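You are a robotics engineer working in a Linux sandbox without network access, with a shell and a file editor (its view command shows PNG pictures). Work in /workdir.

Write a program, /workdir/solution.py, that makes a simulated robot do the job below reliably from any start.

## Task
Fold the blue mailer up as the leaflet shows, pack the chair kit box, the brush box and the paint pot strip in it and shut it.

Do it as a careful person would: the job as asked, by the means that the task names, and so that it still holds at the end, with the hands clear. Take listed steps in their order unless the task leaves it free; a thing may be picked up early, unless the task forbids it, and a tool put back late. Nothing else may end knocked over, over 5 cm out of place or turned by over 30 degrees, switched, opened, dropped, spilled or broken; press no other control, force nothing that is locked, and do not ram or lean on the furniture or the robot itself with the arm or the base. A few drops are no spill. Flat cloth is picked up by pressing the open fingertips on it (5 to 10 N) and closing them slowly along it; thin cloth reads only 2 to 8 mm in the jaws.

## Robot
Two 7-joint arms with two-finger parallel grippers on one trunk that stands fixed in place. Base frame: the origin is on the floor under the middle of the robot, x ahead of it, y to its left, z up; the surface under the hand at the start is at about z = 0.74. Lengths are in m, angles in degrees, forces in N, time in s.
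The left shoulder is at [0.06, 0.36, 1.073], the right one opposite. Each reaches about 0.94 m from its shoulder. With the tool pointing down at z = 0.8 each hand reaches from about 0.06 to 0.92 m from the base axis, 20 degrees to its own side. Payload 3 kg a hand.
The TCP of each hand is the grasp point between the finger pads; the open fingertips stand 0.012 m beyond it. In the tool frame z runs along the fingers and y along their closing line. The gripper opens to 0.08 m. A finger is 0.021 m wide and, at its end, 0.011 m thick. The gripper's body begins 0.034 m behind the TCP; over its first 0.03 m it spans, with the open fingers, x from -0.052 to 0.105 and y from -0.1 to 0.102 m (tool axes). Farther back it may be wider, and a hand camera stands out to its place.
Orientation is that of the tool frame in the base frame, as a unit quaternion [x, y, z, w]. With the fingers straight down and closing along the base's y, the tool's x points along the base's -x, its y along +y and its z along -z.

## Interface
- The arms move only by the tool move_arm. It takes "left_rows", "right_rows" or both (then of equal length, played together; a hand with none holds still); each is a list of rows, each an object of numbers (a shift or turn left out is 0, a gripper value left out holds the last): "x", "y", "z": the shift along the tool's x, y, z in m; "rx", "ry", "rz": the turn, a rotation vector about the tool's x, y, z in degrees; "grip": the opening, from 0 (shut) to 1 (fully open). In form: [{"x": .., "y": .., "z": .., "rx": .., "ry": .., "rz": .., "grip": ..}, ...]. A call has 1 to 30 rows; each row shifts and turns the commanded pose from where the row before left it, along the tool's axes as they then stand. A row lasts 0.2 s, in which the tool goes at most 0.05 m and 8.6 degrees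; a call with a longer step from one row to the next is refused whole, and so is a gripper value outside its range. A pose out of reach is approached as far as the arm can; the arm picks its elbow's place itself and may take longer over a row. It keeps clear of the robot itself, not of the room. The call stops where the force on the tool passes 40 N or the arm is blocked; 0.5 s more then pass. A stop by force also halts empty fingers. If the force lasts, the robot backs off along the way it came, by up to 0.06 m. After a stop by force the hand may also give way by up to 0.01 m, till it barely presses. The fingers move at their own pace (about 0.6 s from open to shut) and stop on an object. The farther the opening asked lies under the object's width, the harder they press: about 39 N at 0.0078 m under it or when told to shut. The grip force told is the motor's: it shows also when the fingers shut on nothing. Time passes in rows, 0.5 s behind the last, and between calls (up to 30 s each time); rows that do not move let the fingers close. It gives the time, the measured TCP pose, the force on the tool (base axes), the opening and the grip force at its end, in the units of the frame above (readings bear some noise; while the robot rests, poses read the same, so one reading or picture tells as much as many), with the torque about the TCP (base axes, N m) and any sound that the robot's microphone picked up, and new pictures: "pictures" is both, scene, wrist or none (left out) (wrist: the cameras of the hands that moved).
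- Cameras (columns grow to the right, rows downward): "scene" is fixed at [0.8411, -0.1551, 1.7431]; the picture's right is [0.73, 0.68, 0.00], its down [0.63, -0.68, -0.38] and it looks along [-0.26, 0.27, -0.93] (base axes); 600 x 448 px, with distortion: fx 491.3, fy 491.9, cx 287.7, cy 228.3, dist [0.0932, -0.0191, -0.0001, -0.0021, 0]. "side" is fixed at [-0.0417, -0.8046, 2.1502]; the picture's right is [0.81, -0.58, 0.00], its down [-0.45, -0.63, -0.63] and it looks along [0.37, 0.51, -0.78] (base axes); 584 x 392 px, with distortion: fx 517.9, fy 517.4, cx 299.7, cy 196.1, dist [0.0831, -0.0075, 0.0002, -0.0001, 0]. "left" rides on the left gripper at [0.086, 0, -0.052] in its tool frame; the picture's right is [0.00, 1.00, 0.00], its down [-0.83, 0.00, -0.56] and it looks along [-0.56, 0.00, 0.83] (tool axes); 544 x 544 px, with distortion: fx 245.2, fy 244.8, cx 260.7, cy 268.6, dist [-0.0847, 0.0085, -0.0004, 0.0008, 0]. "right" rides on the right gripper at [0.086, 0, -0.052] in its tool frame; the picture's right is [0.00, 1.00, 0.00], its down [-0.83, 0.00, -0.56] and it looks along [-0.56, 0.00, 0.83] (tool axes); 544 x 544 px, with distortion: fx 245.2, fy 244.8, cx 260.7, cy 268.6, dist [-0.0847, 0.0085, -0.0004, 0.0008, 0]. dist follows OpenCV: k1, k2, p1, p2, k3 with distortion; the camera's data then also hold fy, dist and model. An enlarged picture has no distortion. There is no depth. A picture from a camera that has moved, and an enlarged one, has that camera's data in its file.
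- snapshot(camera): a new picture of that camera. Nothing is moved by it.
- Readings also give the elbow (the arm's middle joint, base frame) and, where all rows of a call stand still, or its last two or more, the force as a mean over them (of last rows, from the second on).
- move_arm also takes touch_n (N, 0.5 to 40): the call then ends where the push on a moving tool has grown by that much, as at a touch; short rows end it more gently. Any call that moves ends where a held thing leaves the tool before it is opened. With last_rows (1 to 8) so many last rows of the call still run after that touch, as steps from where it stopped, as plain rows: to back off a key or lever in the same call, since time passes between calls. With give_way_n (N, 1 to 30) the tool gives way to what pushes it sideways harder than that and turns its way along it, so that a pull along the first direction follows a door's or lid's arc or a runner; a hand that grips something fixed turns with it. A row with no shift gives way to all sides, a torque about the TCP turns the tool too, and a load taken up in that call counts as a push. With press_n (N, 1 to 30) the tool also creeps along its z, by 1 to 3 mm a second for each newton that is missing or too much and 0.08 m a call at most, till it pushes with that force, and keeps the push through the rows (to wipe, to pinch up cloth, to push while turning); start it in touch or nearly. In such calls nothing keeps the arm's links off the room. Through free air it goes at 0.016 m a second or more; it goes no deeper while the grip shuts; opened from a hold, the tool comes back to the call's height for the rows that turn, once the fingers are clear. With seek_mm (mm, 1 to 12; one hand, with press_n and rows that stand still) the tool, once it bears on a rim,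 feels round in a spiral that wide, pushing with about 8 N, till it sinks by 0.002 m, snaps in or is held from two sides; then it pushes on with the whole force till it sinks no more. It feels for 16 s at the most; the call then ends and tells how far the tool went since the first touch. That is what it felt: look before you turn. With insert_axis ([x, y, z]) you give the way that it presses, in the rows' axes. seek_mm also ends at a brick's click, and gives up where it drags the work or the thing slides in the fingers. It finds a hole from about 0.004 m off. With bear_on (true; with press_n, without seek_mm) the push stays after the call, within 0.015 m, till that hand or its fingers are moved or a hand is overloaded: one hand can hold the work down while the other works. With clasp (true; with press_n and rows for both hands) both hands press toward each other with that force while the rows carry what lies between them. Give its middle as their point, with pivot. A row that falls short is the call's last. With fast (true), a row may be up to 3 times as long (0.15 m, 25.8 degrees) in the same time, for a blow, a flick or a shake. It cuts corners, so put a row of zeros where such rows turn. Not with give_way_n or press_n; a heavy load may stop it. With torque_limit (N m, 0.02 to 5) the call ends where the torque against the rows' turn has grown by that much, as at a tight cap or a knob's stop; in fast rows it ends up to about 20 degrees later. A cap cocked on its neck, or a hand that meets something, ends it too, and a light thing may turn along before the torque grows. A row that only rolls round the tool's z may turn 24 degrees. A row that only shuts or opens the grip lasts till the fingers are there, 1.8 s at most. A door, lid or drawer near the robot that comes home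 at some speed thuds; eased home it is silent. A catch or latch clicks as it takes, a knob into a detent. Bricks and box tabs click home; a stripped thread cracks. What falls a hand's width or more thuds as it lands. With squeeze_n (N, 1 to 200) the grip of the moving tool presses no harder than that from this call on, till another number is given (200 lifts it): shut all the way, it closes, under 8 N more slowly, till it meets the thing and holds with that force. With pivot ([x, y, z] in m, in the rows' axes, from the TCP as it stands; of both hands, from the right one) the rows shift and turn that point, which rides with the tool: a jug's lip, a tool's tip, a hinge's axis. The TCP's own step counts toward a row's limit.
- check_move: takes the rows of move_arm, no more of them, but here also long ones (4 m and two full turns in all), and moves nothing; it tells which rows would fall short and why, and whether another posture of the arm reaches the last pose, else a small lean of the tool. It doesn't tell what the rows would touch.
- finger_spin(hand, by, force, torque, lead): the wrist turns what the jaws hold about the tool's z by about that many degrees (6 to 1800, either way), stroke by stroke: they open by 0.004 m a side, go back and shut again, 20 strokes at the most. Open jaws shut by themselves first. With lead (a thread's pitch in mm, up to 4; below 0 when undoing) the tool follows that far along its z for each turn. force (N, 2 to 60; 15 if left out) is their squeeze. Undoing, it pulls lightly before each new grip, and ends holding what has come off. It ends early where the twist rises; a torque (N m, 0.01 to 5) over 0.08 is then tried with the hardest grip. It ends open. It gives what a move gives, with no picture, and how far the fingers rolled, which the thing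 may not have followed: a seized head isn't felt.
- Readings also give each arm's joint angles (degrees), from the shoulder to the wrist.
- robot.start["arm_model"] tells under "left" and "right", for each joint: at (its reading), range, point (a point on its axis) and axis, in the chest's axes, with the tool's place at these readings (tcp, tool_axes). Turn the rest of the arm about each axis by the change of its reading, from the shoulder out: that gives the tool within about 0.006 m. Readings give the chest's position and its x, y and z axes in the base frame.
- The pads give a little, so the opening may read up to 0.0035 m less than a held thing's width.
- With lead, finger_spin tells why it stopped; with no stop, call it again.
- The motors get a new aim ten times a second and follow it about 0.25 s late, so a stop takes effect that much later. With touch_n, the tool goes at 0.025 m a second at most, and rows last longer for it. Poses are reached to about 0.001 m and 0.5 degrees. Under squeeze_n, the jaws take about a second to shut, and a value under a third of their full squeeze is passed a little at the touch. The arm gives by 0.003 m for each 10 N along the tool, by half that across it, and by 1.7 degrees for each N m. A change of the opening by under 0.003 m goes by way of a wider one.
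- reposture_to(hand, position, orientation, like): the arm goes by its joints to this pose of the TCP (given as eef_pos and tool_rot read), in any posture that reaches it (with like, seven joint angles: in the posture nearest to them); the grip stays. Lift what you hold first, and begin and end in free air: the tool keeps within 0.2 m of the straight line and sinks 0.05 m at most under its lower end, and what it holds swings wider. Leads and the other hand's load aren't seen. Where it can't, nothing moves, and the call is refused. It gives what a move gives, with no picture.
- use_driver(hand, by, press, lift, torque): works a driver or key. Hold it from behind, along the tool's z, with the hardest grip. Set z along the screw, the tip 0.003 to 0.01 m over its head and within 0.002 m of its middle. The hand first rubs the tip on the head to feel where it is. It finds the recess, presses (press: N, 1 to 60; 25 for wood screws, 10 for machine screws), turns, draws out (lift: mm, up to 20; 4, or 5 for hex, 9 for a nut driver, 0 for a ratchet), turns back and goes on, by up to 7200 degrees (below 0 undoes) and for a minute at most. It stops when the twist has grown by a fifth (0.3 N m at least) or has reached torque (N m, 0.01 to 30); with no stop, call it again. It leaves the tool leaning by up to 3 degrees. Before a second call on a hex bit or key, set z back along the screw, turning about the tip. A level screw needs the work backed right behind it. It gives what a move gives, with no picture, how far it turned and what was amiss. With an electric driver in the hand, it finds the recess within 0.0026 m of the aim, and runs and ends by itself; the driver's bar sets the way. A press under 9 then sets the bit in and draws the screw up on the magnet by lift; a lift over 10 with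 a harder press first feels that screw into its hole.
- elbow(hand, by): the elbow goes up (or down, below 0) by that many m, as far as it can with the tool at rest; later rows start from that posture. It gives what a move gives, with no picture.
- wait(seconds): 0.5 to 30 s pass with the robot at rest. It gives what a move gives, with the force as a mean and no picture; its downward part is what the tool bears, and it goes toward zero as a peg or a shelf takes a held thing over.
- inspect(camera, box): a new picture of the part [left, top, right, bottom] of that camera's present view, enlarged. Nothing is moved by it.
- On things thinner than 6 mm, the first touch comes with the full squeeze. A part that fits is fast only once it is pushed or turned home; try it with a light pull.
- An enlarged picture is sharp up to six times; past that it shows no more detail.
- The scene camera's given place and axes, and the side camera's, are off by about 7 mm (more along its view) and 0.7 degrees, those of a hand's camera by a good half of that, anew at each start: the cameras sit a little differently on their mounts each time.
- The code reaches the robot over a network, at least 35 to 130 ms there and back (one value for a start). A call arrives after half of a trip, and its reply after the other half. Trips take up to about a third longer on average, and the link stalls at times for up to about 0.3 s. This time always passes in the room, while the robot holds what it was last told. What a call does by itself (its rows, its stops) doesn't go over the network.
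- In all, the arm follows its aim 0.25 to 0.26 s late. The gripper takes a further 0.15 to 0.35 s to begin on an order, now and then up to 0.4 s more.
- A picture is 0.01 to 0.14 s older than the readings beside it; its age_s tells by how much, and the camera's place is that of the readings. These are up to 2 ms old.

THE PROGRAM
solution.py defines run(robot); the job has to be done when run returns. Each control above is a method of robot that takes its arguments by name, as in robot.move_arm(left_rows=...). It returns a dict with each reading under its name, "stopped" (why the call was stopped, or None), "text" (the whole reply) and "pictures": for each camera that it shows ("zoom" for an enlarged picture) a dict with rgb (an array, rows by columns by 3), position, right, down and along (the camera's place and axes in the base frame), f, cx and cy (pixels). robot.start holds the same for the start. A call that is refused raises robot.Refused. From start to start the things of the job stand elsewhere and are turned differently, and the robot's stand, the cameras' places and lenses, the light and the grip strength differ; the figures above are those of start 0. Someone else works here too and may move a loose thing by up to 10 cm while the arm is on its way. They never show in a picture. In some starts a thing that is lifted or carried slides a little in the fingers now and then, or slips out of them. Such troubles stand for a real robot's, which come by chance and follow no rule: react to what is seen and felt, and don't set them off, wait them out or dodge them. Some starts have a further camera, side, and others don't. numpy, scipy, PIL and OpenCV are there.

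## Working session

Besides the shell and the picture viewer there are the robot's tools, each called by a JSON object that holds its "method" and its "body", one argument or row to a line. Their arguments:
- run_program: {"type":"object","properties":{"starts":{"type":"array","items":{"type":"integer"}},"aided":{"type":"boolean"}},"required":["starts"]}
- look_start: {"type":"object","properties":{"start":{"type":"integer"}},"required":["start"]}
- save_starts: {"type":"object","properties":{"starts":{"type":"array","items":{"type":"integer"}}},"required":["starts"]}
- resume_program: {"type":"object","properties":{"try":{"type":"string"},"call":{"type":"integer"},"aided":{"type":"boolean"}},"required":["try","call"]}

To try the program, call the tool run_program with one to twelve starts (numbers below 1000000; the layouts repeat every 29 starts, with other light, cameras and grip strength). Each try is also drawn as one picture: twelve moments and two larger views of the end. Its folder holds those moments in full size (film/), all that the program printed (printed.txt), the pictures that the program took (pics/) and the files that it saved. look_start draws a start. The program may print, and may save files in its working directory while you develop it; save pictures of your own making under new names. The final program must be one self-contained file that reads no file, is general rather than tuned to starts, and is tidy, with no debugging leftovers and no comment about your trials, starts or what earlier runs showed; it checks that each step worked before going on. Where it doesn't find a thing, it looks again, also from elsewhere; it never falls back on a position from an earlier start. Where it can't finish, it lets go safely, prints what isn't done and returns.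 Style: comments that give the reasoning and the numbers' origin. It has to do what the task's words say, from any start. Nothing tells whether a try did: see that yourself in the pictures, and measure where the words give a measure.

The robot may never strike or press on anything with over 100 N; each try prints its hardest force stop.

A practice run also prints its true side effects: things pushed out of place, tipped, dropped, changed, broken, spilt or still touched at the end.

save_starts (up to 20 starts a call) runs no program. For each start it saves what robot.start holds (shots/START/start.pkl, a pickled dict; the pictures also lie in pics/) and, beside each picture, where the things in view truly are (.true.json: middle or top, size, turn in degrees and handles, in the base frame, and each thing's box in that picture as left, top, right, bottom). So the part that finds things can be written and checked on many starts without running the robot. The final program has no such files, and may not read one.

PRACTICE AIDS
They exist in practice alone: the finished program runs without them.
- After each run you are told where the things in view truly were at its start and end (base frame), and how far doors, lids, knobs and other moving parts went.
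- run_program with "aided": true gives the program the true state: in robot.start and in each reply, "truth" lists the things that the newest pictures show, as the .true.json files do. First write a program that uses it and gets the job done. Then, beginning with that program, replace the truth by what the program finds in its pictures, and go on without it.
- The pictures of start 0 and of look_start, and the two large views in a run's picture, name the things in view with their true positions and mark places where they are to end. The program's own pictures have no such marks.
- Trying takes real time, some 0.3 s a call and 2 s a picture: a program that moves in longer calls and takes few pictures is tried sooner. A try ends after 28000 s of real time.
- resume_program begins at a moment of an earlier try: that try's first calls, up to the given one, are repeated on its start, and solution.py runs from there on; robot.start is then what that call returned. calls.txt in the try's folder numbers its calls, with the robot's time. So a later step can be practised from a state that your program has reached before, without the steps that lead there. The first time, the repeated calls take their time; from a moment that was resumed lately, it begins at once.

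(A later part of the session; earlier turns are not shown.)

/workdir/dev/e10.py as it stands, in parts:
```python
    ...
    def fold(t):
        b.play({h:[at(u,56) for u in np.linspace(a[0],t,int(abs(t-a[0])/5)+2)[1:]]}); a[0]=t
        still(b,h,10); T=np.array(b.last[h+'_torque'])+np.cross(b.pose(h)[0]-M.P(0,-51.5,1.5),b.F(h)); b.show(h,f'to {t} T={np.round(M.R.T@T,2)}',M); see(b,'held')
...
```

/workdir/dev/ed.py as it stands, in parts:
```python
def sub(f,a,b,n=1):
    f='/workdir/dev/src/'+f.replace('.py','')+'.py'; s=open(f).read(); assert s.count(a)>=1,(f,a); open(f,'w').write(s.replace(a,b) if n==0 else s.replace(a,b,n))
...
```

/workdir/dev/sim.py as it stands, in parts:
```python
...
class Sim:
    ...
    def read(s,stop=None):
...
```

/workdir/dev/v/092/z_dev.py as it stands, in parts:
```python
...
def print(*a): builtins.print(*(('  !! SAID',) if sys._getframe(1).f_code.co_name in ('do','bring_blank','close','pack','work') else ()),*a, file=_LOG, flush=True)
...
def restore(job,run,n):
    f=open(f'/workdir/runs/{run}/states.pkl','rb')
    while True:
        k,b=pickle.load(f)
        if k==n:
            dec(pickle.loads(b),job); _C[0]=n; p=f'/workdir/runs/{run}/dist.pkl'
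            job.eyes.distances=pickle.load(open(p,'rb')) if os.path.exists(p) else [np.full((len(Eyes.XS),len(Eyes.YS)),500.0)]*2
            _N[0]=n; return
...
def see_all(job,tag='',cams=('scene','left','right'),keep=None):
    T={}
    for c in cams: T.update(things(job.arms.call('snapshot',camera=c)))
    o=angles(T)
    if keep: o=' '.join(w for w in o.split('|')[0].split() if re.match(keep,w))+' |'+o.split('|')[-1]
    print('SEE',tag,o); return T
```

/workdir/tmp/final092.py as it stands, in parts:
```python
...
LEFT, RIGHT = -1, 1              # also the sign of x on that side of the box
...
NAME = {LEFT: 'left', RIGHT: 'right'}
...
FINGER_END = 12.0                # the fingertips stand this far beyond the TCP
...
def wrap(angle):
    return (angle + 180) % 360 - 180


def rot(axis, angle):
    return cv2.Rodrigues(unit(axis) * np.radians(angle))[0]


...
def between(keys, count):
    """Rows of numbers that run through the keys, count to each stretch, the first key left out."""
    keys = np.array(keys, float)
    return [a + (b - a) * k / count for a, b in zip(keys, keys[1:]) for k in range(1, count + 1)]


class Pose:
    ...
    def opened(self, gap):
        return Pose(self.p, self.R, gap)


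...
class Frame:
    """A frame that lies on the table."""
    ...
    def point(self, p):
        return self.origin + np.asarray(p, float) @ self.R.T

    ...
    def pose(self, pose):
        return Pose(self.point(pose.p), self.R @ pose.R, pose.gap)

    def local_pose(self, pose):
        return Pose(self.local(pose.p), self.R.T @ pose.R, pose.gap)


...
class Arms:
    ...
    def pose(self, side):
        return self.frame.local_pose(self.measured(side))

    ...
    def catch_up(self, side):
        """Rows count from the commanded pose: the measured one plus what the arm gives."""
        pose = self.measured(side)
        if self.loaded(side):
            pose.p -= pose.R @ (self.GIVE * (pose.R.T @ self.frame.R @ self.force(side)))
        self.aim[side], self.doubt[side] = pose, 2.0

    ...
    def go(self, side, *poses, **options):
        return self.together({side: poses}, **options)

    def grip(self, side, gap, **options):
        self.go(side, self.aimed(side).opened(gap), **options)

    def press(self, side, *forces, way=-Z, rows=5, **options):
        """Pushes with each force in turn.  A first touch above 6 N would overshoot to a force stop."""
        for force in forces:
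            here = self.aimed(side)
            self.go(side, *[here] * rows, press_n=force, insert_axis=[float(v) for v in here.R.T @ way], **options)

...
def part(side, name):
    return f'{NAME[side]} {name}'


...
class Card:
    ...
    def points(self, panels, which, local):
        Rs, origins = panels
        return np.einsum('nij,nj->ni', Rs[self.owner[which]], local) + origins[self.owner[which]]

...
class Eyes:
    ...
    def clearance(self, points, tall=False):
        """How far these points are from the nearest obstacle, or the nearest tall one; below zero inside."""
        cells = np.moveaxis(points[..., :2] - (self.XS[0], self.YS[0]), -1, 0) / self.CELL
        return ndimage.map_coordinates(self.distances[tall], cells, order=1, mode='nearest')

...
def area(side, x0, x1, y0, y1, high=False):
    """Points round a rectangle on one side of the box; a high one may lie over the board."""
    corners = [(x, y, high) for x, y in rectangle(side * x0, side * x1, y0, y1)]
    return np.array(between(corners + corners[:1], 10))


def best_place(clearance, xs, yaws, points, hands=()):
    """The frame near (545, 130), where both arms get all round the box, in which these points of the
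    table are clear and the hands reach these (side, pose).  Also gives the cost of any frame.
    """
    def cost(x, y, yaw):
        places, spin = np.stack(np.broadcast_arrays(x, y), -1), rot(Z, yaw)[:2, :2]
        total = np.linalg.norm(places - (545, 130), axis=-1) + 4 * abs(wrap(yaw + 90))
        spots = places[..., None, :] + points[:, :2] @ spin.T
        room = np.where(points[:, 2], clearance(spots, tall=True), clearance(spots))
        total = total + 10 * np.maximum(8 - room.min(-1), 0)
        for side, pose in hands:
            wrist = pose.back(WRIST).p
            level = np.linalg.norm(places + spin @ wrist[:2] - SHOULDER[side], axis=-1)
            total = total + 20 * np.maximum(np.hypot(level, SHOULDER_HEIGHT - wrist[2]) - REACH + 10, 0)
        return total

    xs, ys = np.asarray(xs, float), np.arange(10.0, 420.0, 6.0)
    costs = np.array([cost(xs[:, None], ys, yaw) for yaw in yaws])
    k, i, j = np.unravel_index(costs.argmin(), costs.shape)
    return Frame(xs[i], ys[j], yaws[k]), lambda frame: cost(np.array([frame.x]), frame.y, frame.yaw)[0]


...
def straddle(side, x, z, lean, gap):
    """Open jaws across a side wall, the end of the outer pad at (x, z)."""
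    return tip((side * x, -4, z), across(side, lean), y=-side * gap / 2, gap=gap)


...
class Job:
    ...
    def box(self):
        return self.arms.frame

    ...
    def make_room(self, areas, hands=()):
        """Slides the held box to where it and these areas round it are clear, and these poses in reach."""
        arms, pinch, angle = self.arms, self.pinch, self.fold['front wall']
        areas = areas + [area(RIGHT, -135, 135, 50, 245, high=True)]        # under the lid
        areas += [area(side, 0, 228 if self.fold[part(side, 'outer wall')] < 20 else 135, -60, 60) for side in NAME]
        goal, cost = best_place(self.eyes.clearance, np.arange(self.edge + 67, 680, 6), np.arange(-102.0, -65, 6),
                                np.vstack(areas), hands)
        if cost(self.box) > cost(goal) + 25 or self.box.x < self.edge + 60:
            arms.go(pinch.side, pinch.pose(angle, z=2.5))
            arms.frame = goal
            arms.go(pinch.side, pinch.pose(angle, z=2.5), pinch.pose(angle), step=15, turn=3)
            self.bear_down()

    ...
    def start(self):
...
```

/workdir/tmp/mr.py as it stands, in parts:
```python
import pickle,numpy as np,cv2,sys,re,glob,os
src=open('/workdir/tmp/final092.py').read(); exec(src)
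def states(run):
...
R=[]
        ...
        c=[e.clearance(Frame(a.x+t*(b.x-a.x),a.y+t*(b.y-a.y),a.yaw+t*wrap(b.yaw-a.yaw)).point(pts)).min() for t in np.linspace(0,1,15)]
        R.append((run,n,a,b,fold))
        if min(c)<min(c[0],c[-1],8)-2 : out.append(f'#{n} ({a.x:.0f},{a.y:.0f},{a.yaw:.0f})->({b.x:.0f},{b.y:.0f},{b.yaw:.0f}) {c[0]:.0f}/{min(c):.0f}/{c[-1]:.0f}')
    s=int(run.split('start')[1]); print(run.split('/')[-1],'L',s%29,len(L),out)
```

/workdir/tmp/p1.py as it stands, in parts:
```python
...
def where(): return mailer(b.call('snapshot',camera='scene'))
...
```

```bash
cd /workdir; cat > tmp/lk.py <<'E'
import re,glob,sys
for run in sorted(sum([glob.glob(f'/workdir/runs/{p}_*') for p in sys.argv[1:]],[])):
    try: L=[l for l in open(run+'/log.txt') if not l.startswith('SEE')]
    except: continue
    seq=[];out=[]
    for l in L:
        m=re.match(r'#(\d+) press_home ([LR])\[(.*?)\] F\[(.*?)\] g([\d.]+)',l)
        if m: seq.append((m[1],m[2],[float(v) for v in m[3].split(',')],[int(v) for v in m[4].split(',')],float(m[5]),''))
        elif seq and l.startswith('  !!'): seq[-1]=seq[-1][:5]+('c' if 'click' in l else '!',)
        elif seq:
            print(run.split('/')[-1][:11],seq[0][0].rjust(3),seq[0][1],' '.join(f'{s[2][2]:.1f}/{s[3][2]}/g{s[4]:.0f}{s[5]}' for s in seq[1:])); seq=[]
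E
python3 tmp/lk.py 087 093
```

```text
087_start57 160 R 34.0/15/g32 36.1/1/g25 36.7/-1/g22 38.9/0/g18! 38.9/2/g16 38.7/0/g9! 38.4/1/g11 38.4/3/g9 38.2/2/g9 37.3/4/g9 35.1/15/g10c 34.6/28/g10 35.9/0/g28 35.3/5/g28 33.7/32/g28
087_start57 222 L 34.8/14/g32 37.2/0/g31 39.0/1/g21! 39.2/1/g21 39.1/1/g9 39.1/2/g9 38.9/1/g8 38.6/3/g9 37.4/7/g10 35.7/13/g10c 34.3/26/g10 35.7/1/g29 35.4/6/g29 34.2/30/g29
087_start59 163 R 33.9/15/g32 36.3/0/g28 37.4/0/g24 38.5/2/g21 38.8/2/g12 38.2/6/g9 38.2/3/g9 37.5/4/g9 35.2/15/g9c 34.4/29/g10 36.0/0/g28 35.4/6/g28 34.2/30/g28
087_start59 223 L 34.9/14/g33 38.0/1/g27 41.0/1/g17! 39.1/2/g20 38.8/2/g18 39.2/0/g10! 39.2/0/g10 38.7/0/g9 38.7/1/g9 38.0/4/g9 35.4/14/g9c 34.5/27/g9 35.8/1/g28 35.5/5/g28 34.1/30/g28
087_start64 140 R 34.2/14/g32 35.6/2/g27 36.4/3/g22 37.4/4/g17 38.4/1/g9! 38.5/-1/g24 38.4/0/g8 38.4/0/g9 38.3/6/g9 35.5/13/g10c 34.5/27/g10 36.2/0/g27 35.5/6/g27 33.6/27/g27
087_start64 200 L 35.2/15/g32 38.3/-1/g26 39.2/0/g21 39.8/0/g15! 39.9/2/g16 39.5/2/g9! 39.3/0/g10 39.2/3/g9 39.2/4/g9 38.5/4/g9 35.4/14/g9c 34.5/27/g9 35.8/0/g28 35.3/8/g28 34.4/28/g28
087_start69 177 R 34.0/15/g32 35.9/3/g27 36.3/2/g23 36.9/4/g20 37.9/4/g18 37.9/3/g17 37.7/3/g18 37.0/5/g18 36.0/12/g18 34.3/30/g18 36.9/2/g28 35.8/5/g28 34.6/27/g28
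087_start69 225 R 33.8/15/g32 35.7/3/g30 35.9/3/g22 37.2/4/g18 37.7/6/g12 37.8/9/g9 37.0/5/g9 36.8/6/g9 35.3/14/g9c 34.4/30/g9 35.8/0/g28 35.1/6/g28 34.0/31/g28
087_start69 285 L 34.9/15/g32 37.2/1/g27 38.4/1/g22 38.8/3/g19 38.9/3/g16 39.4/2/g15 38.6/1/g15 38.6/4/g15 36.8/14/g15 34.5/23/g16 37.4/1/g28 35.7/6/g28 34.4/26/g28
087_start69 316 L 35.0/15/g33 37.7/0/g28 38.5/0/g21 38.8/1/g16 39.1/0/g9! 39.1/0/g9 39.2/0/g9 39.2/0/g9 38.6/6/g9 35.7/13/g9c 34.4/29/g9 35.8/2/g27 35.5/5/g27 34.1/29/g27
087_start72 145 R 35.7/2/g31! 34.9/16/g33 37.8/1/g30! 37.9/-1/g28 38.3/0/g23 39.5/2/g21 40.0/3/g19 40.1/2/g17 40.2/3/g18 39.0/6/g18 36.0/11/g18 34.2/24/g19 37.1/2/g27 35.8/7/g28 34.4/29/g28
087_start72 195 R 35.5/16/g32 37.0/0/g27 39.0/1/g22 39.4/-1/g17 39.4/-1/g10! 39.9/-2/g10 39.7/0/g9 40.0/1/g10 39.3/6/g10c 35.3/14/g10 34.8/27/g10 36.1/0/g28 35.6/6/g28 34.5/28/g28
087_start72 254 L 35.1/14/g32 37.1/0/g26 39.7/1/g18! 38.8/0/g22 39.4/2/g18 39.5/3/g10 39.3/0/g9 39.5/0/g9 37.9/4/g10c 35.3/15/g10 34.5/27/g10 36.0/2/g29 35.6/5/g29 34.2/29/g29
087_start76 156 R 34.1/15/g32 35.4/3/g27 36.0/3/g22 37.0/6/g18 38.0/1/g9! 38.0/-1/g9 37.8/0/g9 37.8/0/g9 37.1/7/g9c 35.1/13/g10 34.3/28/g10 35.7/2/g29 35.5/7/g29 34.0/23/g29
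087_start76 218 L 35.0/14/g32 37.6/0/g27 39.4/0/g35! 39.2/1/g21 38.7/2/g16 38.7/0/g10! 38.8/0/g10 39.0/0/g9 39.0/1/g9 38.3/7/g9c 35.4/16/g9 34.5/26/g9 35.8/0/g28 35.5/6/g28 34.3/26/g28
093_start68 149 R 34.0/15/g32 36.6/0/g27 37.6/1/g24 38.6/3/g20 38.6/4/g14 38.4/4/g9 38.5/0/g9 37.6/6/g9 35.5/14/g10c 34.5/27/g10 35.8/1/g29 35.5/4/g29 34.3/26/g29
093_start68 228 L 35.0/15/g31 37.7/-1/g27 39.8/0/g22 39.6/2/g19 39.1/1/g13 39.1/1/g9 39.0/0/g9 37.4/5/g10 35.5/16/g10c 34.5/27/g10 35.7/2/g28 35.4/7/g28 34.1/29/g28
093_start74 143 R 34.2/15/g32 35.9/-1/g27 37.4/-1/g23 38.6/2/g20 39.5/3/g15 39.5/4/g14 39.0/4/g14 38.3/4/g14 36.0/14/g14 34.3/24/g15 37.2/2/g29 36.8/6/g29 34.3/28/g29
093_start74 210 R 35.1/14/g32 36.5/1/g27 38.2/0/g21 39.3/-1/g16 39.0/0/g10! 39.1/-1/g10 39.0/0/g9 39.0/-1/g10 38.7/6/g10c 35.3/14/g10 34.5/27/g10 36.0/0/g29 35.6/7/g29 33.8/33/g29
093_start74 291 L 34.9/15/g32 37.5/0/g28 39.3/1/g22 39.1/1/g20 38.7/3/g16 38.7/2/g16 38.8/0/g16 38.4/7/g16 36.4/15/g16 34.3/21/g16 37.6/1/g28 36.5/6/g28 34.2/27/g28
093_start74 341 L 35.2/15/g32 37.8/1/g27 38.9/0/g21 39.2/0/g16 39.9/1/g24! 39.9/4/g13 39.5/2/g9 39.5/3/g9 38.8/6/g9 35.6/14/g10c 34.5/25/g10 35.7/1/g29 35.6/6/g29 34.0/28/g29
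093_start82 240 R 34.1/17/g32 37.1/-2/g28 37.5/-1/g23 38.6/2/g19 38.8/2/g13 38.8/1/g9 38.8/0/g9 38.0/6/g9 35.5/15/g9c 34.5/27/g10 36.0/1/g27 35.3/6/g27 34.2/28/g27
093_start82 320 L 34.1/15/g32 36.1/0/g30 39.5/0/g21! 38.6/2/g22 39.1/4/g18 38.7/-1/g10! 38.9/0/g10 38.4/1/g9 38.5/3/g9 38.3/6/g9c 35.9/15/g10 34.4/27/g10 35.7/2/g28 35.1/6/g28 34.2/30/g28
093_start87 145 R 34.3/16/g32 35.7/-1/g27 37.6/0/g24 38.3/-1/g20 39.5/1/g17 39.4/1/g17 39.3/2/g18 37.9/6/g18 36.5/14/g18 34.1/22/g19 37.0/2/g28 36.1/6/g28 34.6/28/g28
093_start87 212 R 34.9/14/g32 36.4/-1/g27 38.8/1/g20 38.9/2/g17 38.9/-1/g10! 39.1/-1/g10 38.7/0/g9c 38.5/0/g9 38.4/6/g9 35.5/12/g9 34.3/28/g10 35.8/1/g28 35.6/6/g28 33.9/26/g28
093_start87 288 L 34.8/16/g32 37.7/1/g27 39.3/0/g22 39.2/2/g19 39.4/2/g16 38.7/2/g16 39.1/1/g15 38.0/5/g15 36.2/15/g15 34.4/31/g16 37.5/2/g28 36.5/6/g28 34.1/29/g28
093_start87 339 L 34.9/13/g32 37.6/1/g27 38.6/0/g21 38.7/2/g16 39.3/1/g11 39.1/0/g9 39.2/-1/g9 38.3/5/g9 35.5/15/g10c 34.4/28/g10 35.6/1/g28 35.3/6/g28 34.4/29/g28
```

```bash
cd /workdir; for s in 87 74 82 68; do echo == $s; grep -A1 "press_home" runs/093_start$s/log.txt | grep -E "^SEE|^#" | sed -E 's/ q\[[^]]*\]//g; s/(BW|FW|[LR][BF]E)=[-0-9]+ //g; s/\|.*//; s/press_home //' | paste - - | awk '{print}' | cut -c1-120 | awk 'NR%1==0' | sed -n '1,200p' | grep -v "g2[6-9]\.\|g3[0-9]\." | head -40 | awk 'NR<=5 || (NR>=10 && NR<=14) || (NR>=19 && NR<=23)'; done
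```

```text
== 87
#151 R[80.7,-5.1,37.6] F[2,-1,0] g23.6	SEE g23/7 RIW=66 ROW=89 RWT=96 
#153 R[82.6,-3.7,38.3] F[-2,-1,-1] g20.5	SEE g23/13 RIW=79 ROW=90 RWT=86 
#155 R[84.9,-3.8,39.5] F[-1,0,1] g17.4	SEE g22/16 RIW=90 ROW=90 RWT=79 
#157 R[85.0,-3.9,39.4] F[-1,1,1] g17.3	SEE g23/16 RIW=90 ROW=90 RWT=79 
#159 R[85.0,-4.5,39.3] F[0,1,2] g17.7	SEE g23/6 RIW=91 ROW=90 RWT=78 
#220 R[82.3,-3.9,38.9] F[-2,2,2] g17.1	SEE g23/8 RIW=92 ROW=90 RWT=78 
#222 R[85.6,-4.2,38.9] F[0,-1,-1] g9.9	#223 R[85.6,-3.9,39.1] F[1,1,-1] g10.0
SEE g23/1 RIW=100 ROW=90 RWT=80 	#225 R[85.3,-3.6,38.7] F[1,0,0] g9.1
#227 R[85.0,-3.9,38.5] F[1,0,0] g9.1	SEE g23/5 RIW=100 ROW=90 RWT=81 
#229 R[84.9,-3.8,38.4] F[2,-1,6] g9.2	SEE g23/5 RIW=99 ROW=90 RWT=81 
#298 L[-85.3,-3.3,39.4] F[0,0,2] g16.1	SEE g18/0 LIW=94 LOW=90 LWT=76 RIW=86 
#300 L[-84.8,-3.9,38.7] F[0,0,2] g15.9	SEE g16/0 LIW=97 LOW=90 LWT=74 RIW=86 
#302 L[-85.5,-4.8,39.1] F[0,0,1] g15.1	SEE g4/0 LIW=100 LOW=90 LWT=73 RIW=86 
#304 L[-85.5,-4.6,38.0] F[-2,-2,5] g15.0	SEE g4/0 LIW=100 LOW=90 LWT=72 RIW=86 
#306 L[-85.3,-4.1,36.2] F[-2,-4,15] g15.1	SEE g4/0 LIW=100 LOW=90 LWT=72 RIW=86 
== 74
#149 R[79.3,-4.6,37.4] F[0,0,-1] g23.2	SEE g23/8 RIW=68 ROW=89 RWT=94 
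#151 R[82.6,-3.8,38.6] F[-3,0,2] g20.4	SEE g23/14 RIW=78 ROW=89 RWT=87 
#153 R[85.2,-3.5,39.5] F[-1,-1,3] g14.7	SEE g23/15 RIW=99 ROW=89 RWT=74 
#155 R[85.3,-3.5,39.5] F[-1,0,4] g13.8	SEE g23/14 RIW=100 ROW=90 RWT=73 
#157 R[85.3,-3.8,39.0] F[-1,0,4] g13.9	SEE g23/5 RIW=101 ROW=90 RWT=73 
#218 R[82.9,-3.8,39.3] F[1,0,-1] g16.0	SEE g23/2 RIW=97 ROW=90 RWT=74 
#220 R[85.7,-3.7,39.0] F[-1,0,0] g9.7	#221 R[85.0,-4.0,39.1] F[1,1,-1] g9.8
SEE g23/1 RIW=103 ROW=90 RWT=77 	#223 R[84.9,-4.0,39.0] F[0,1,0] g8.9
SEE g23/23 RIW=102 ROW=90 RWT=78 	#225 R[85.1,-4.1,39.0] F[1,1,-1] g9.6
SEE g23/5 RIW=102 ROW=90 RWT=78 	#227 R[85.0,-4.0,38.7] F[2,-2,6] g9.6
#301 L[-85.1,-4.0,38.7] F[0,-1,3] g16.2	SEE g16/0 LIW=95 LOW=90 LWT=75 RIW=86 
#303 L[-85.2,-3.9,38.7] F[0,1,2] g16.0	SEE g16/0 LIW=96 LOW=90 LWT=74 RIW=86 
#305 L[-85.4,-4.1,38.8] F[0,0,0] g16.0	SEE g5/0 LIW=98 LOW=90 LWT=74 RIW=86 
#307 L[-85.2,-3.9,38.4] F[-1,-3,7] g16.0	SEE g5/0 LIW=98 LOW=90 LWT=73 RIW=86 
#309 L[-85.3,-3.7,36.4] F[0,-3,15] g16.0	SEE g6/0 LIW=99 LOW=90 LWT=73 RIW=86 
== 82
#246 R[80.2,-3.6,37.5] F[0,0,-1] g23.3	SEE g25/6 RIW=69 ROW=90 RWT=93 
#248 R[82.9,-3.9,38.6] F[0,0,2] g18.7	SEE g25/14 RIW=87 ROW=90 RWT=80 
#250 R[84.7,-3.7,38.8] F[2,0,2] g13.3	SEE g25/12 RIW=104 ROW=90 RWT=70 
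#252 R[84.8,-4.7,38.8] F[4,-1,1] g8.8	SEE g25/25 RIW=111 ROW=90 RWT=69 
#254 R[85.1,-4.8,38.8] F[2,0,0] g9.4	SEE g24/6 RIW=111 ROW=90 RWT=69 
#329 L[-82.1,-3.7,39.1] F[1,-1,4] g17.5	SEE g9/0 LIW=91 LOW=90 LWT=78 RIW=86 
#331 L[-85.1,-3.7,38.7] F[1,0,-1] g9.7	#332 L[-84.9,-3.6,38.9] F[-1,0,0] g9.7
SEE g2/0 LIW=102 LOW=90 LWT=78 RIW=86 	#334 L[-86.1,-4.9,38.4] F[1,-1,1] g9.1
SEE g24/0 LIW=101 LOW=90 LWT=79 RIW=86 	#336 L[-86.3,-4.1,38.5] F[-1,-1,3] g9.4
SEE g6/0 LIW=101 LOW=90 LWT=79 RIW=86 	#338 L[-86.2,-4.0,38.3] F[0,-2,6] g9.4
== 68
#155 R[80.0,-3.4,37.6] F[0,0,1] g23.6	SEE g29/9 RIW=66 ROW=89 RWT=96 
#157 R[82.6,-4.1,38.6] F[-1,1,3] g20.1	SEE g29/19 RIW=79 ROW=89 RWT=87 
#159 R[85.2,-3.6,38.6] F[-1,-1,4] g14.1	SEE g29/17 RIW=101 ROW=90 RWT=72 
#161 R[85.9,-3.6,38.4] F[1,-2,4] g8.7	SEE g29/30 RIW=111 ROW=90 RWT=69 
#163 R[85.9,-3.5,38.5] F[0,0,0] g9.3	SEE g29/7 RIW=110 ROW=90 RWT=70 
SEE g14/0 LIW=83 LOW=89 LWT=84 RIW=86 	#238 L[-85.8,-4.4,39.1] F[-1,0,1] g12.8
SEE g13/0 LIW=103 LOW=90 LWT=71 RIW=86 	#240 L[-85.4,-3.4,39.1] F[0,1,1] g8.7
SEE g29/0 LIW=112 LOW=90 LWT=68 RIW=86 	#242 L[-85.4,-3.4,39.0] F[0,1,0] g9.1
SEE g7/0 LIW=112 LOW=90 LWT=68 RIW=86 	#244 L[-85.2,-3.2,37.4] F[-1,-2,5] g9.8
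SEE g6/0 LIW=104 LOW=90 LWT=76 RIW=86 	#246 L[-85.4,-2.7,35.5] F[1,-5,16] g9.9
```

```bash
cd /workdir
cat > dev/src/m.py <<'E'
def MAIN(job):
    restore(job,'093_start87',156); arms=job.arms; side=RIGHT
    z=34.3-FINGER_END+4
    def S(t): see_all(job,f'{t} gap {arms.gap(side):.1f} g{arms.reading["right_grasp_force"]:.0f}',('scene',),r'R(OW|WT|IW)')
    for gap in (6,6,6,2,2,0,0,0):
        arms.go(side,*[straddle(side,90.2,z,0,10).opened(gap)]*3); S(gap)
E
dev/build vision m.py
```

```text
(no output)
```

{"method": "resume_program", "body": {
  "try": "093_start87",
  "call": 156,
  "aided": true
}}

```text
start 87: the program ran to its end; ended at 306 s after 17 calls; force stops 0; side effects: mailer flap is still touched; mailer right side is still touched; mailer right inner is still touched; picture: runs/094_start87/film.png
truly, at the start (base frame, m): blue mailer middle [0.581, 0.227, 0.741], turned -117.0 degrees; chair kit box middle [0.658, -0.268, 0.76], turned -43.0 degrees; blue mailer inside top [0.585, 0.225, 0.743], turned -117.0 degrees; brush box middle [0.716, -0.206, 0.76], turned -43.0 degrees; paint pot strip middle [0.767, -0.151, 0.76], turned -43.0 degrees; blue mailer left front ear middle [0.555, 0.36, 0.741], turned to -0.0 degrees (shut 90.0, open 0.0); blue mailer left outer wall middle [0.636, 0.336, 0.741], turned to -0.0 degrees (shut 90.0, open 0.0); blue mailer front wall middle [0.506, 0.265, 0.741], turned to 0.0 degrees (shut 90.0, open 0.0); blue mailer left wall top middle [0.653, 0.369, 0.741], turned to -0.0 degrees (shut 90.0, open 0.0); blue mailer left back ear middle [0.704, 0.285, 0.741], turned to 0.0 degrees (shut 90.0, open 0.0); blue mailer left inner wall middle [0.669, 0.401, 0.741], turned to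 -0.0 degrees (shut 90.0, open 0.0); blue mailer back wall middle [0.657, 0.189, 0.741], turned to -0.0 degrees (shut 90.0, open 0.0); blue mailer right front ear middle [0.458, 0.168, 0.741], turned to -0.0 degrees (shut 90.0, open 0.0); blue mailer right outer wall middle [0.527, 0.118, 0.741], turned to -0.0 degrees (shut 90.0, open 0.0); blue mailer left lid wing middle [0.777, 0.242, 0.741], turned to 0.0 degrees (shut 90.0, open 0.0); blue mailer lid middle [0.732, 0.151, 0.741], turned to -0.0 degrees (shut 90.0, open 0.0)
truly, at the end (base frame, m): blue mailer middle [0.519, 0.128, 0.742], turned -83.0 degrees; chair kit box middle [0.658, -0.268, 0.76], turned -43.0 degrees; blue mailer inside top [0.523, 0.129, 0.744], turned -83.0 degrees; brush box middle [0.716, -0.206, 0.76], turned -43.0 degrees; paint pot strip middle [0.767, -0.151, 0.76], turned -43.0 degrees; blue mailer right outer wall middle [0.529, 0.04, 0.776], turned to 89.1 degrees (shut 90.0, open 0.0); blue mailer right inner wall middle [0.527, 0.058, 0.778], turned to 61.8 degrees (shut 90.0, open 0.0); blue mailer right wall top middle [0.529, 0.044, 0.809], turned to 98.1 degrees (shut 90.0, open 0.0); blue mailer right back ear middle [0.557, 0.047, 0.774], turned to 89.4 degrees (shut 90.0, open 0.0); blue mailer right front ear middle [0.498, 0.04, 0.776], turned to 89.3 degrees (shut 90.0, open 0.0); blue mailer tuck flap middle [0.593, 0.138, 0.915], turned to 79.7 degrees (shut 90.0, open 0.0); blue mailer left lid wing middle [0.581, 0.239, 0.852], turned to -1.0 degrees (shut 90.0, open 0.0); blue mailer lid middle [0.593, 0.138, 0.853], turned to -29.1 degrees (shut 90.0, open 0.0); blue mailer back wall middle [0.569, 0.135, 0.775], turned to 90.9 degrees (shut 90.0, open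 0.0); blue mailer right lid wing middle [0.605, 0.037, 0.852], turned to -1.3 degrees (shut 90.0, open 0.0); blue mailer front wall middle [0.465, 0.122, 0.775], turned to 86.0 degrees (shut 90.0, open 0.0)
truly, parts that move: blue mailer left front ear turns from 90 (shut) to 0 (open) degrees: -0 at the start, -35.2 to 0.1 on the way, -14.1 at the end; blue mailer left outer wall turns from 90 (shut) to 0 (open) degrees: -0 at the start, -0.1 to 0.5 on the way, 0.2 at the end; blue mailer front wall turns from 90 (shut) to 0 (open) degrees: 0 at the start, -14.4 to 151.4 on the way, 86 at the end; blue mailer left wall top turns from 90 (shut) to 0 (open) degrees: -0 at the start, -0 to 1.4 on the way, 1.1 at the end; blue mailer left back ear turns from 90 (shut) to 0 (open) degrees: 0 at the start, 0 to 0.1 on the way, 0 at the end; blue mailer left inner wall turns from 90 (shut) to 0 (open) degrees: -0 at the start, -0 to -0 on the way, -0 at the end; blue mailer back wall turns from 90 (shut) to 0 (open) degrees: -0 at the start, -0 to 133.8 on the way, 90.9 at the end; blue mailer right front ear turns from 90 (shut) to 0 (open) degrees: -0 at the start, -35.2 to 90.5 on the way, 89.3 at the end
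```

```bash
cd /workdir; sed -E 's/ q\[[^]]*\]//g' runs/094_start87/log.txt | cut -c1-150
```

```text
#157  R[87.6,-4.2,48.6] F[-3,1,0] g21.0
SEE 6 gap 21.0 g19 RIW=62 ROW=89 RWT=98 | 519 128 -83.0
#159  R[87.6,-4.2,48.6] F[-4,1,1] g21.0
SEE 6 gap 21.0 g19 RIW=62 ROW=89 RWT=98 | 519 128 -83.0
#161  R[87.6,-4.2,48.6] F[-4,1,-1] g21.0
SEE 6 gap 21.0 g19 RIW=62 ROW=89 RWT=98 | 519 128 -83.0
#163  R[87.6,-4.2,48.6] F[-3,1,1] g21.0
SEE 2 gap 21.0 g19 RIW=62 ROW=89 RWT=98 | 519 128 -83.0
#165  R[87.6,-4.2,48.6] F[-4,1,1] g21.0
SEE 2 gap 21.0 g20 RIW=62 ROW=89 RWT=98 | 519 128 -83.0
#167  R[87.6,-4.2,48.6] F[-4,2,0] g21.0
SEE 0 gap 21.0 g19 RIW=62 ROW=89 RWT=98 | 519 128 -83.0
#169  R[87.6,-4.2,48.6] F[-4,0,-1] g21.0
SEE 0 gap 21.0 g19 RIW=62 ROW=89 RWT=98 | 519 128 -83.0
#171  R[87.6,-4.2,48.6] F[-3,1,0] g21.0
SEE 0 gap 21.0 g19 RIW=62 ROW=89 RWT=98 | 519 128 -83.0
END BW=91 FW=86 L=-29 RBE=89 RFE=89 RIW=62 ROW=89 RWT=98 TF=80 | 519 128 -83.0
```

```bash
cd /workdir; echo 0 > tmp/variant.txt; cat > dev/src/m.py <<'E'
def MAIN(job):
    restore(job,'093_start87',156); arms=job.arms; side=RIGHT
    v=int(open('/workdir/tmp/variant.txt').read())
    def S(t): see_all(job,f'{t} gap {arms.gap(side):.1f} g{arms.reading["right_grasp_force"]:.0f}',('scene',),r'R(OW|WT|IW)')
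    arms.catch_up(side); arms.grip(side,32); arms.go(side,straddle(side,91,33,0,32),straddle(side,91,29,0,32),step=3); S('in')
    arms.press(side, 6, 15)
    z = arms.pose(side).p[2] - FINGER_END + 4
    shut = straddle(side, 90.2, z, 0, 9.6).opened(0)
    for k in range(4):
        for gap in (27, 21, 15, 10):
            arms.go(side, *[straddle(side, 90.2, z, 0, gap)] * 3)
        arms.go(side, shut, shut, shut); S('shut')
        if arms.gap(side)<11.5: break
        arms.go(side, *[straddle(side, 90.2, z, 0, 32)] * 3); S('open')
    arms.go(side, shut, shut, shut, squeeze_n=5)
    arms.press(side, 6, 15, 28)
    arms.grip(side, 28, squeeze_n=200)
    arms.press(side, 6, 28); S('end')
E
dev/build vision m.py
```

```text
(no output)
```

{"method": "resume_program", "body": {
  "try": "093_start87",
  "call": 156,
  "aided": true
}}

```text
start 87: the program ran to its end; ended at 332 s after 29 calls; force stops 0; side effects: mailer flap is still touched; mailer left dust is still touched; mailer right side is still touched; mailer right roll is still touched; picture: runs/095_start87/film.png
truly, at the start (base frame, m): blue mailer middle [0.581, 0.227, 0.741], turned -117.0 degrees; chair kit box middle [0.658, -0.268, 0.76], turned -43.0 degrees; blue mailer inside top [0.585, 0.225, 0.743], turned -117.0 degrees; brush box middle [0.716, -0.206, 0.76], turned -43.0 degrees; paint pot strip middle [0.767, -0.151, 0.76], turned -43.0 degrees; blue mailer left front ear middle [0.555, 0.36, 0.741], turned to -0.0 degrees (shut 90.0, open 0.0); blue mailer left outer wall middle [0.636, 0.336, 0.741], turned to -0.0 degrees (shut 90.0, open 0.0); blue mailer front wall middle [0.506, 0.265, 0.741], turned to 0.0 degrees (shut 90.0, open 0.0); blue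 mailer left wall top middle [0.653, 0.369, 0.741], turned to -0.0 degrees (shut 90.0, open 0.0); blue mailer left back ear middle [0.704, 0.285, 0.741], turned to 0.0 degrees (shut 90.0, open 0.0); blue mailer left inner wall middle [0.669, 0.401, 0.741], turned to -0.0 degrees (shut 90.0, open 0.0); blue mailer back wall middle [0.657, 0.189, 0.741], turned to -0.0 degrees (shut 90.0, open 0.0); blue mailer right front ear middle [0.458, 0.168, 0.741], turned to -0.0 degrees (shut 90.0, open 0.0); blue mailer right outer wall middle [0.527, 0.118, 0.741], turned to -0.0 degrees (shut 90.0, open 0.0); blue mailer left lid wing middle [0.777, 0.242, 0.741], turned to 0.0 degrees (shut 90.0, open 0.0); blue mailer lid middle [0.732, 0.151, 0.741], turned to -0.0 degrees (shut 90.0, open 0.0)
truly, at the end (base frame, m): blue mailer middle [0.52, 0.131, 0.741], turned -83.0 degrees; chair kit box middle [0.658, -0.268, 0.76], turned -43.0 degrees; blue mailer inside top [0.524, 0.132, 0.743], turned -83.0 degrees; brush box middle [0.716, -0.206, 0.76], turned -43.0 degrees; paint pot strip middle [0.767, -0.151, 0.76], turned -43.0 degrees; blue mailer right inner wall middle [0.529, 0.051, 0.775], turned to 85.2 degrees (shut 90.0, open 0.0); blue mailer right outer wall middle [0.53, 0.044, 0.775], turned to 90.4 degrees (shut 90.0, open 0.0); blue mailer right front ear middle [0.499, 0.044, 0.775], turned to 90.2 degrees (shut 90.0, open 0.0); blue mailer right wall top middle [0.53, 0.048, 0.808], turned to 94.2 degrees (shut 90.0, open 0.0); blue mailer tuck flap middle [0.592, 0.14, 0.916], turned to 78.7 degrees (shut 90.0, open 0.0); blue mailer left lid wing middle [0.582, 0.241, 0.852], turned to -0.9 degrees (shut 90.0, open 0.0); blue mailer lid middle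 [0.593, 0.14, 0.853], turned to -27.0 degrees (shut 90.0, open 0.0); blue mailer back wall middle [0.571, 0.137, 0.775], turned to 90.0 degrees (shut 90.0, open 0.0); blue mailer front wall middle [0.466, 0.125, 0.775], turned to 85.9 degrees (shut 90.0, open 0.0); blue mailer right lid wing middle [0.606, 0.039, 0.852], turned to -1.3 degrees (shut 90.0, open 0.0); blue mailer left back ear middle [0.558, 0.244, 0.774], turned to 0.0 degrees (shut 90.0, open 0.0)
truly, parts that move: blue mailer left front ear turns from 90 (shut) to 0 (open) degrees: -0 at the start, -0 to -0 on the way, -0 at the end; blue mailer left outer wall turns from 90 (shut) to 0 (open) degrees: -0 at the start, -0 to -0 on the way, -0 at the end; blue mailer front wall turns from 90 (shut) to 0 (open) degrees: 0 at the start, 0 to 86 on the way, 85.9 at the end; blue mailer left wall top turns from 90 (shut) to 0 (open) degrees: -0 at the start, -0 to -0 on the way, -0 at the end; blue mailer left back ear turns from 90 (shut) to 0 (open) degrees: 0 at the start, 0 to 0 on the way, 0 at the end; blue mailer left inner wall turns from 90 (shut) to 0 (open) degrees: -0 at the start, -0 to -0 on the way, -0 at the end; blue mailer back wall turns from 90 (shut) to 0 (open) degrees: -0 at the start, -0 to 91 on the way, 90 at the end; blue mailer right front ear turns from 90 (shut) to 0 (open) degrees: -0 at the start, -0 to 90.2 on the way, 90.2 at the end
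```

```bash
cd /workdir; sed -E 's/ q\[[^]]*\]//g' runs/095_start87/log.txt | cut -c1-110
```

```text
#157  R[86.4,-3.2,48.4] F[-1,1,-1] g32.2
#158  R[76.6,-3.6,41.8] F[-1,1,1] g31.9
SEE in gap 31.9 g0 RIW=54 ROW=89 RWT=97 | 520 131 -83.0
#160  R[76.3,-3.7,36.1] F[-2,-1,2] g32.0
#161  R[75.7,-3.1,34.3] F[-1,-3,15] g32.0
#162  R[77.3,-5.8,35.9] F[0,0,1] g28.0
#163  R[79.8,-4.5,37.8] F[1,0,0] g23.3
#164  R[83.3,-3.3,39.0] F[0,0,3] g20.4
#165  R[84.7,-3.7,39.5] F[-3,0,1] g17.3
#166  R[85.1,-3.8,39.5] F[-3,1,2] g16.8
SEE shut gap 16.8 g14 RIW=91 ROW=89 RWT=79 | 520 128 -83.0
#168  R[75.0,-4.1,38.8] F[1,-1,-1] g32.3
SEE open gap 32.3 g0 RIW=76 ROW=89 RWT=77 | 520 132 -83.0
#170  R[77.1,-3.0,38.5] F[-1,0,1] g26.4
#171  R[79.1,-4.6,38.8] F[1,0,0] g21.7
#172  R[82.5,-3.5,38.1] F[0,1,3] g17.4
#173  R[85.8,-4.8,38.5] F[-1,0,-1] g9.6
  !! stopped in row 3 (right hand): the held thing left the tool; the commanded pose is now the measured one
#174  R[84.8,-4.5,39.0] F[1,-1,-2] g10.1
  !! heard: click
#175  R[84.9,-4.5,38.7] F[1,-1,1] g9.1
SEE shut gap 9.1 g21 RIW=100 ROW=90 RWT=81 | 519 132 -84.0
#177  R[86.3,-4.5,38.8] F[0,-1,0] g9.4
#178  R[86.3,-4.4,38.3] F[-1,0,5] g9.4
#179  R[85.7,-3.8,35.7] F[2,-3,14] g9.5
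#180  R[85.5,-3.5,34.4] F[6,-8,28] g9.5
#181  R[85.9,-3.4,36.2] F[1,0,0] g28.7
#182  R[85.5,-3.4,35.4] F[1,-2,6] g28.7
#183  R[84.2,-2.7,34.3] F[6,-11,30] g28.7
SEE end gap 28.7 g0 RIW=85 ROW=90 RWT=94 | 520 131 -83.0
END BW=90 FW=86 L=-27 RFE=90 RIW=85 ROW=90 RWT=94 TF=79 | 520 131 -83.0
```

```bash
cd /workdir; python3 - <<'E'
exec(open('/workdir/dev/ed.py').read())
J='/workdir/dev/src/e_job.py'; P='/workdir/dev/src/d_plan.py'
import inspect; print(inspect.signature(sub))
E
cat dev/ed.py
```

```text
(f, a, b, n=1)

def sub(f,a,b,n=1):
    f='/workdir/dev/src/'+f.replace('.py','')+'.py'; s=open(f).read(); assert s.count(a)>=1,(f,a); open(f,'w').write(s.replace(a,b) if n==0 else s.replace(a,b,n))
def cut(f,a,b,new):
    f='/workdir/dev/src/'+f.replace('.py','')+'.py'; s=open(f).read(); i=s.index(a); j=s.index(b,i) if b else len(s); open(f,'w').write(s[:i]+new+s[j:])
```

```bash
cd /workdir; python3 - <<'E'
exec(open('/workdir/dev/ed.py').read())
sub('d_plan','''def best_place(clearance''','''def crowding(clearance, places, yaw, points):
    """By how much these points of a box at each of these places come nearer than 8 to anything."""
    spots = places[..., None, :] + points[:, :2] @ rot(Z, yaw)[:2, :2].T
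    return np.maximum(8 - np.where(points[:, 2], clearance(spots, tall=True), clearance(spots)).min(-1), 0)


def way_round(clearance, start, goal, points):
    """The frame by way of which the box slides to the goal without sweeping anything along with these points."""
    first = np.array([start.x, start.y, start.yaw])
    change = np.array([goal.x - start.x, goal.y - start.y, wrap(goal.yaw - start.yaw)])

    def cost(shares):
        way = first + change * between([(0, 0, 0), shares, (1, 1, 1)], 8)
        return max(crowding(clearance, place[:2], place[2], points) for place in way) + np.ptp(shares)

    return Frame(*first + change * min(itertools.product(np.linspace(0, 1, 5), repeat=3), key=cost))


def best_place(clearance''')
sub('d_plan','''        spots = places[..., None, :] + points[:, :2] @ spin.T
        room = np.where(points[:, 2], clearance(spots, tall=True), clearance(spots))
        total = total + 10 * np.maximum(8 - room.min(-1), 0)
''','''        total = total + 10 * crowding(clearance, places, yaw, points)
''')
sub('e_job','''        areas = areas + [area(RIGHT, -135, 135, 50, 245, high=True)]        # under the lid
        areas += [area(side, 0, 228 if self.fold[part(side, 'outer wall')] < 20 else 135, -60, 60) for side in NAME]
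        goal, cost = best_place(self.eyes.clearance, np.arange(self.edge + 67, 680, 6), np.arange(-102.0, -65, 6),
                                np.vstack(areas), hands)
        if cost(self.box) > cost(goal) + 25 or self.box.x < self.edge + 60:
            arms.go(pinch.side, pinch.pose(angle, z=2.5))
            arms.frame = goal
            arms.go(pinch.side, pinch.pose(angle, z=2.5), pinch.pose(angle), step=15, turn=3)
''','''        card = [area(side, 0, 228 if self.fold[part(side, 'outer wall')] < 20 else 135, -60, 60) for side in NAME]
        card.append(area(RIGHT, -135, 135, 50, 245, high=True))      # under the lid
        goal, cost = best_place(self.eyes.clearance, np.arange(self.edge + 67, 680, 6), np.arange(-102.0, -65, 6),
                                np.vstack(areas + card), hands)
        if cost(self.box) > cost(goal) + 25 or self.box.x < self.edge + 60:
            lifted = pinch.pose(angle, z=2.5)
            arms.go(pinch.side, lifted)
            via, arms.frame = way_round(self.eyes.clearance, self.box, goal, np.vstack(card)), goal
            arms.go(pinch.side, goal.local_pose(via.pose(lifted)), lifted, pinch.pose(angle), step=15, turn=3)
''')
sub('e_job','''        for gap in (27, 21, 15, 10):
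            arms.go(side, *[straddle(side, 90.2, z, 0, gap)] * 3)
        arms.go(side, shut, shut, shut)
''','''        for _ in range(3):       # the tab scrapes on the floor and may stall weak jaws; it goes further the next time
            for gap in (32, 27, 21, 15, 10):
                arms.go(side, *[straddle(side, 90.2, z, 0, gap)] * 3)
            arms.go(side, shut, shut, shut)
            if arms.gap(side) < 11.5:        # an ear between two walls reads 9
                break
''')
E
dev/final | grep -v unused; cp solution.py tmp/cand.py; cp tmp/final092.py solution.py
sed -i 's#tmp/final092.py#tmp/cand.py#' tmp/mr.py; python3 - <<'E'
s=open('/workdir/tmp/mr.py').read()
s=s.replace("        R.append(","""        card=[area(side, 0, 228 if fold[part(side, 'outer wall')] < 20 else 135, -60, 60) for side in NAME]+[area(RIGHT, -135, 135, 50, 245, high=True)]
        v=way_round(e.clearance,a,b,np.vstack(card))
        c2=[e.clearance(Frame(*p).point(pts)).min() for p in between([(f.x,f.y,f.yaw) for f in (a,v,b)],12)]
        R.append(""").replace("{c[-1]:.0f}')","{c[-1]:.0f} via ({v.x:.0f},{v.y:.0f},{v.yaw:.0f}) {min(c2):.0f}')").replace("print(run.split('/')[-1],'L'","out and print(run.split('/')[-1],'L'")
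open('/workdir/tmp/mr2.py','w').write(s)
E
time python3 tmp/mr2.py
```

```text
 1857 12054 97673 /workdir/solution.py
075_start37 L 8 12 ['#49 (449,130,-91)->(484,172,-90) -6/-9/9 via (449,172,-91) -4']
075_start40 L 11 10 ['#134 (564,228,-90)->(562,184,-102) 24/-10/6 via (562,217,-102) 6']
076_start39 L 10 10 ['#109 (535,237,-89)->(474,160,-102) 13/-26/8 via (489,237,-99) 8']
077_start46 L 17 12 ['#100 (474,208,-89)->(539,232,-90) 8/-4/8 via (507,232,-90) 8']
077_start47 L 18 8 ['#128 (542,202,-88)->(518,130,-102) 16/-23/10 via (530,202,-102) 8']
077_start52 L 23 8 ['#63 (497,131,-90)->(540,148,-90) 1/-3/8 via (508,148,-90) 4']
087_start57 L 28 12 ['#65 (547,208,-90)->(512,190,-90) 3/-5/8 via (529,208,-90) 3', '#125 (543,217,-90)->(518,148,-102) 13/2/11 via (543,217,-93) 8']
087_start76 L 18 8 ['#121 (544,204,-88)->(517,130,-102) 18/-22/10 via (531,204,-102) 8']
093_start68 L 10 8 ['#111 (530,234,-90)->(475,160,-102) 10/-26/9 via (475,234,-96) 6']
real	0m18.101s
user	0m17.968s
sys	0m0.084s
```

```bash
cd /workdir; cp tmp/cand.py solution.py; mkdir -p dev/v/096; cp -r dev/src solution.py dev/v/096/; awk 'length>120' solution.py | wc -l
```

```text
0
```

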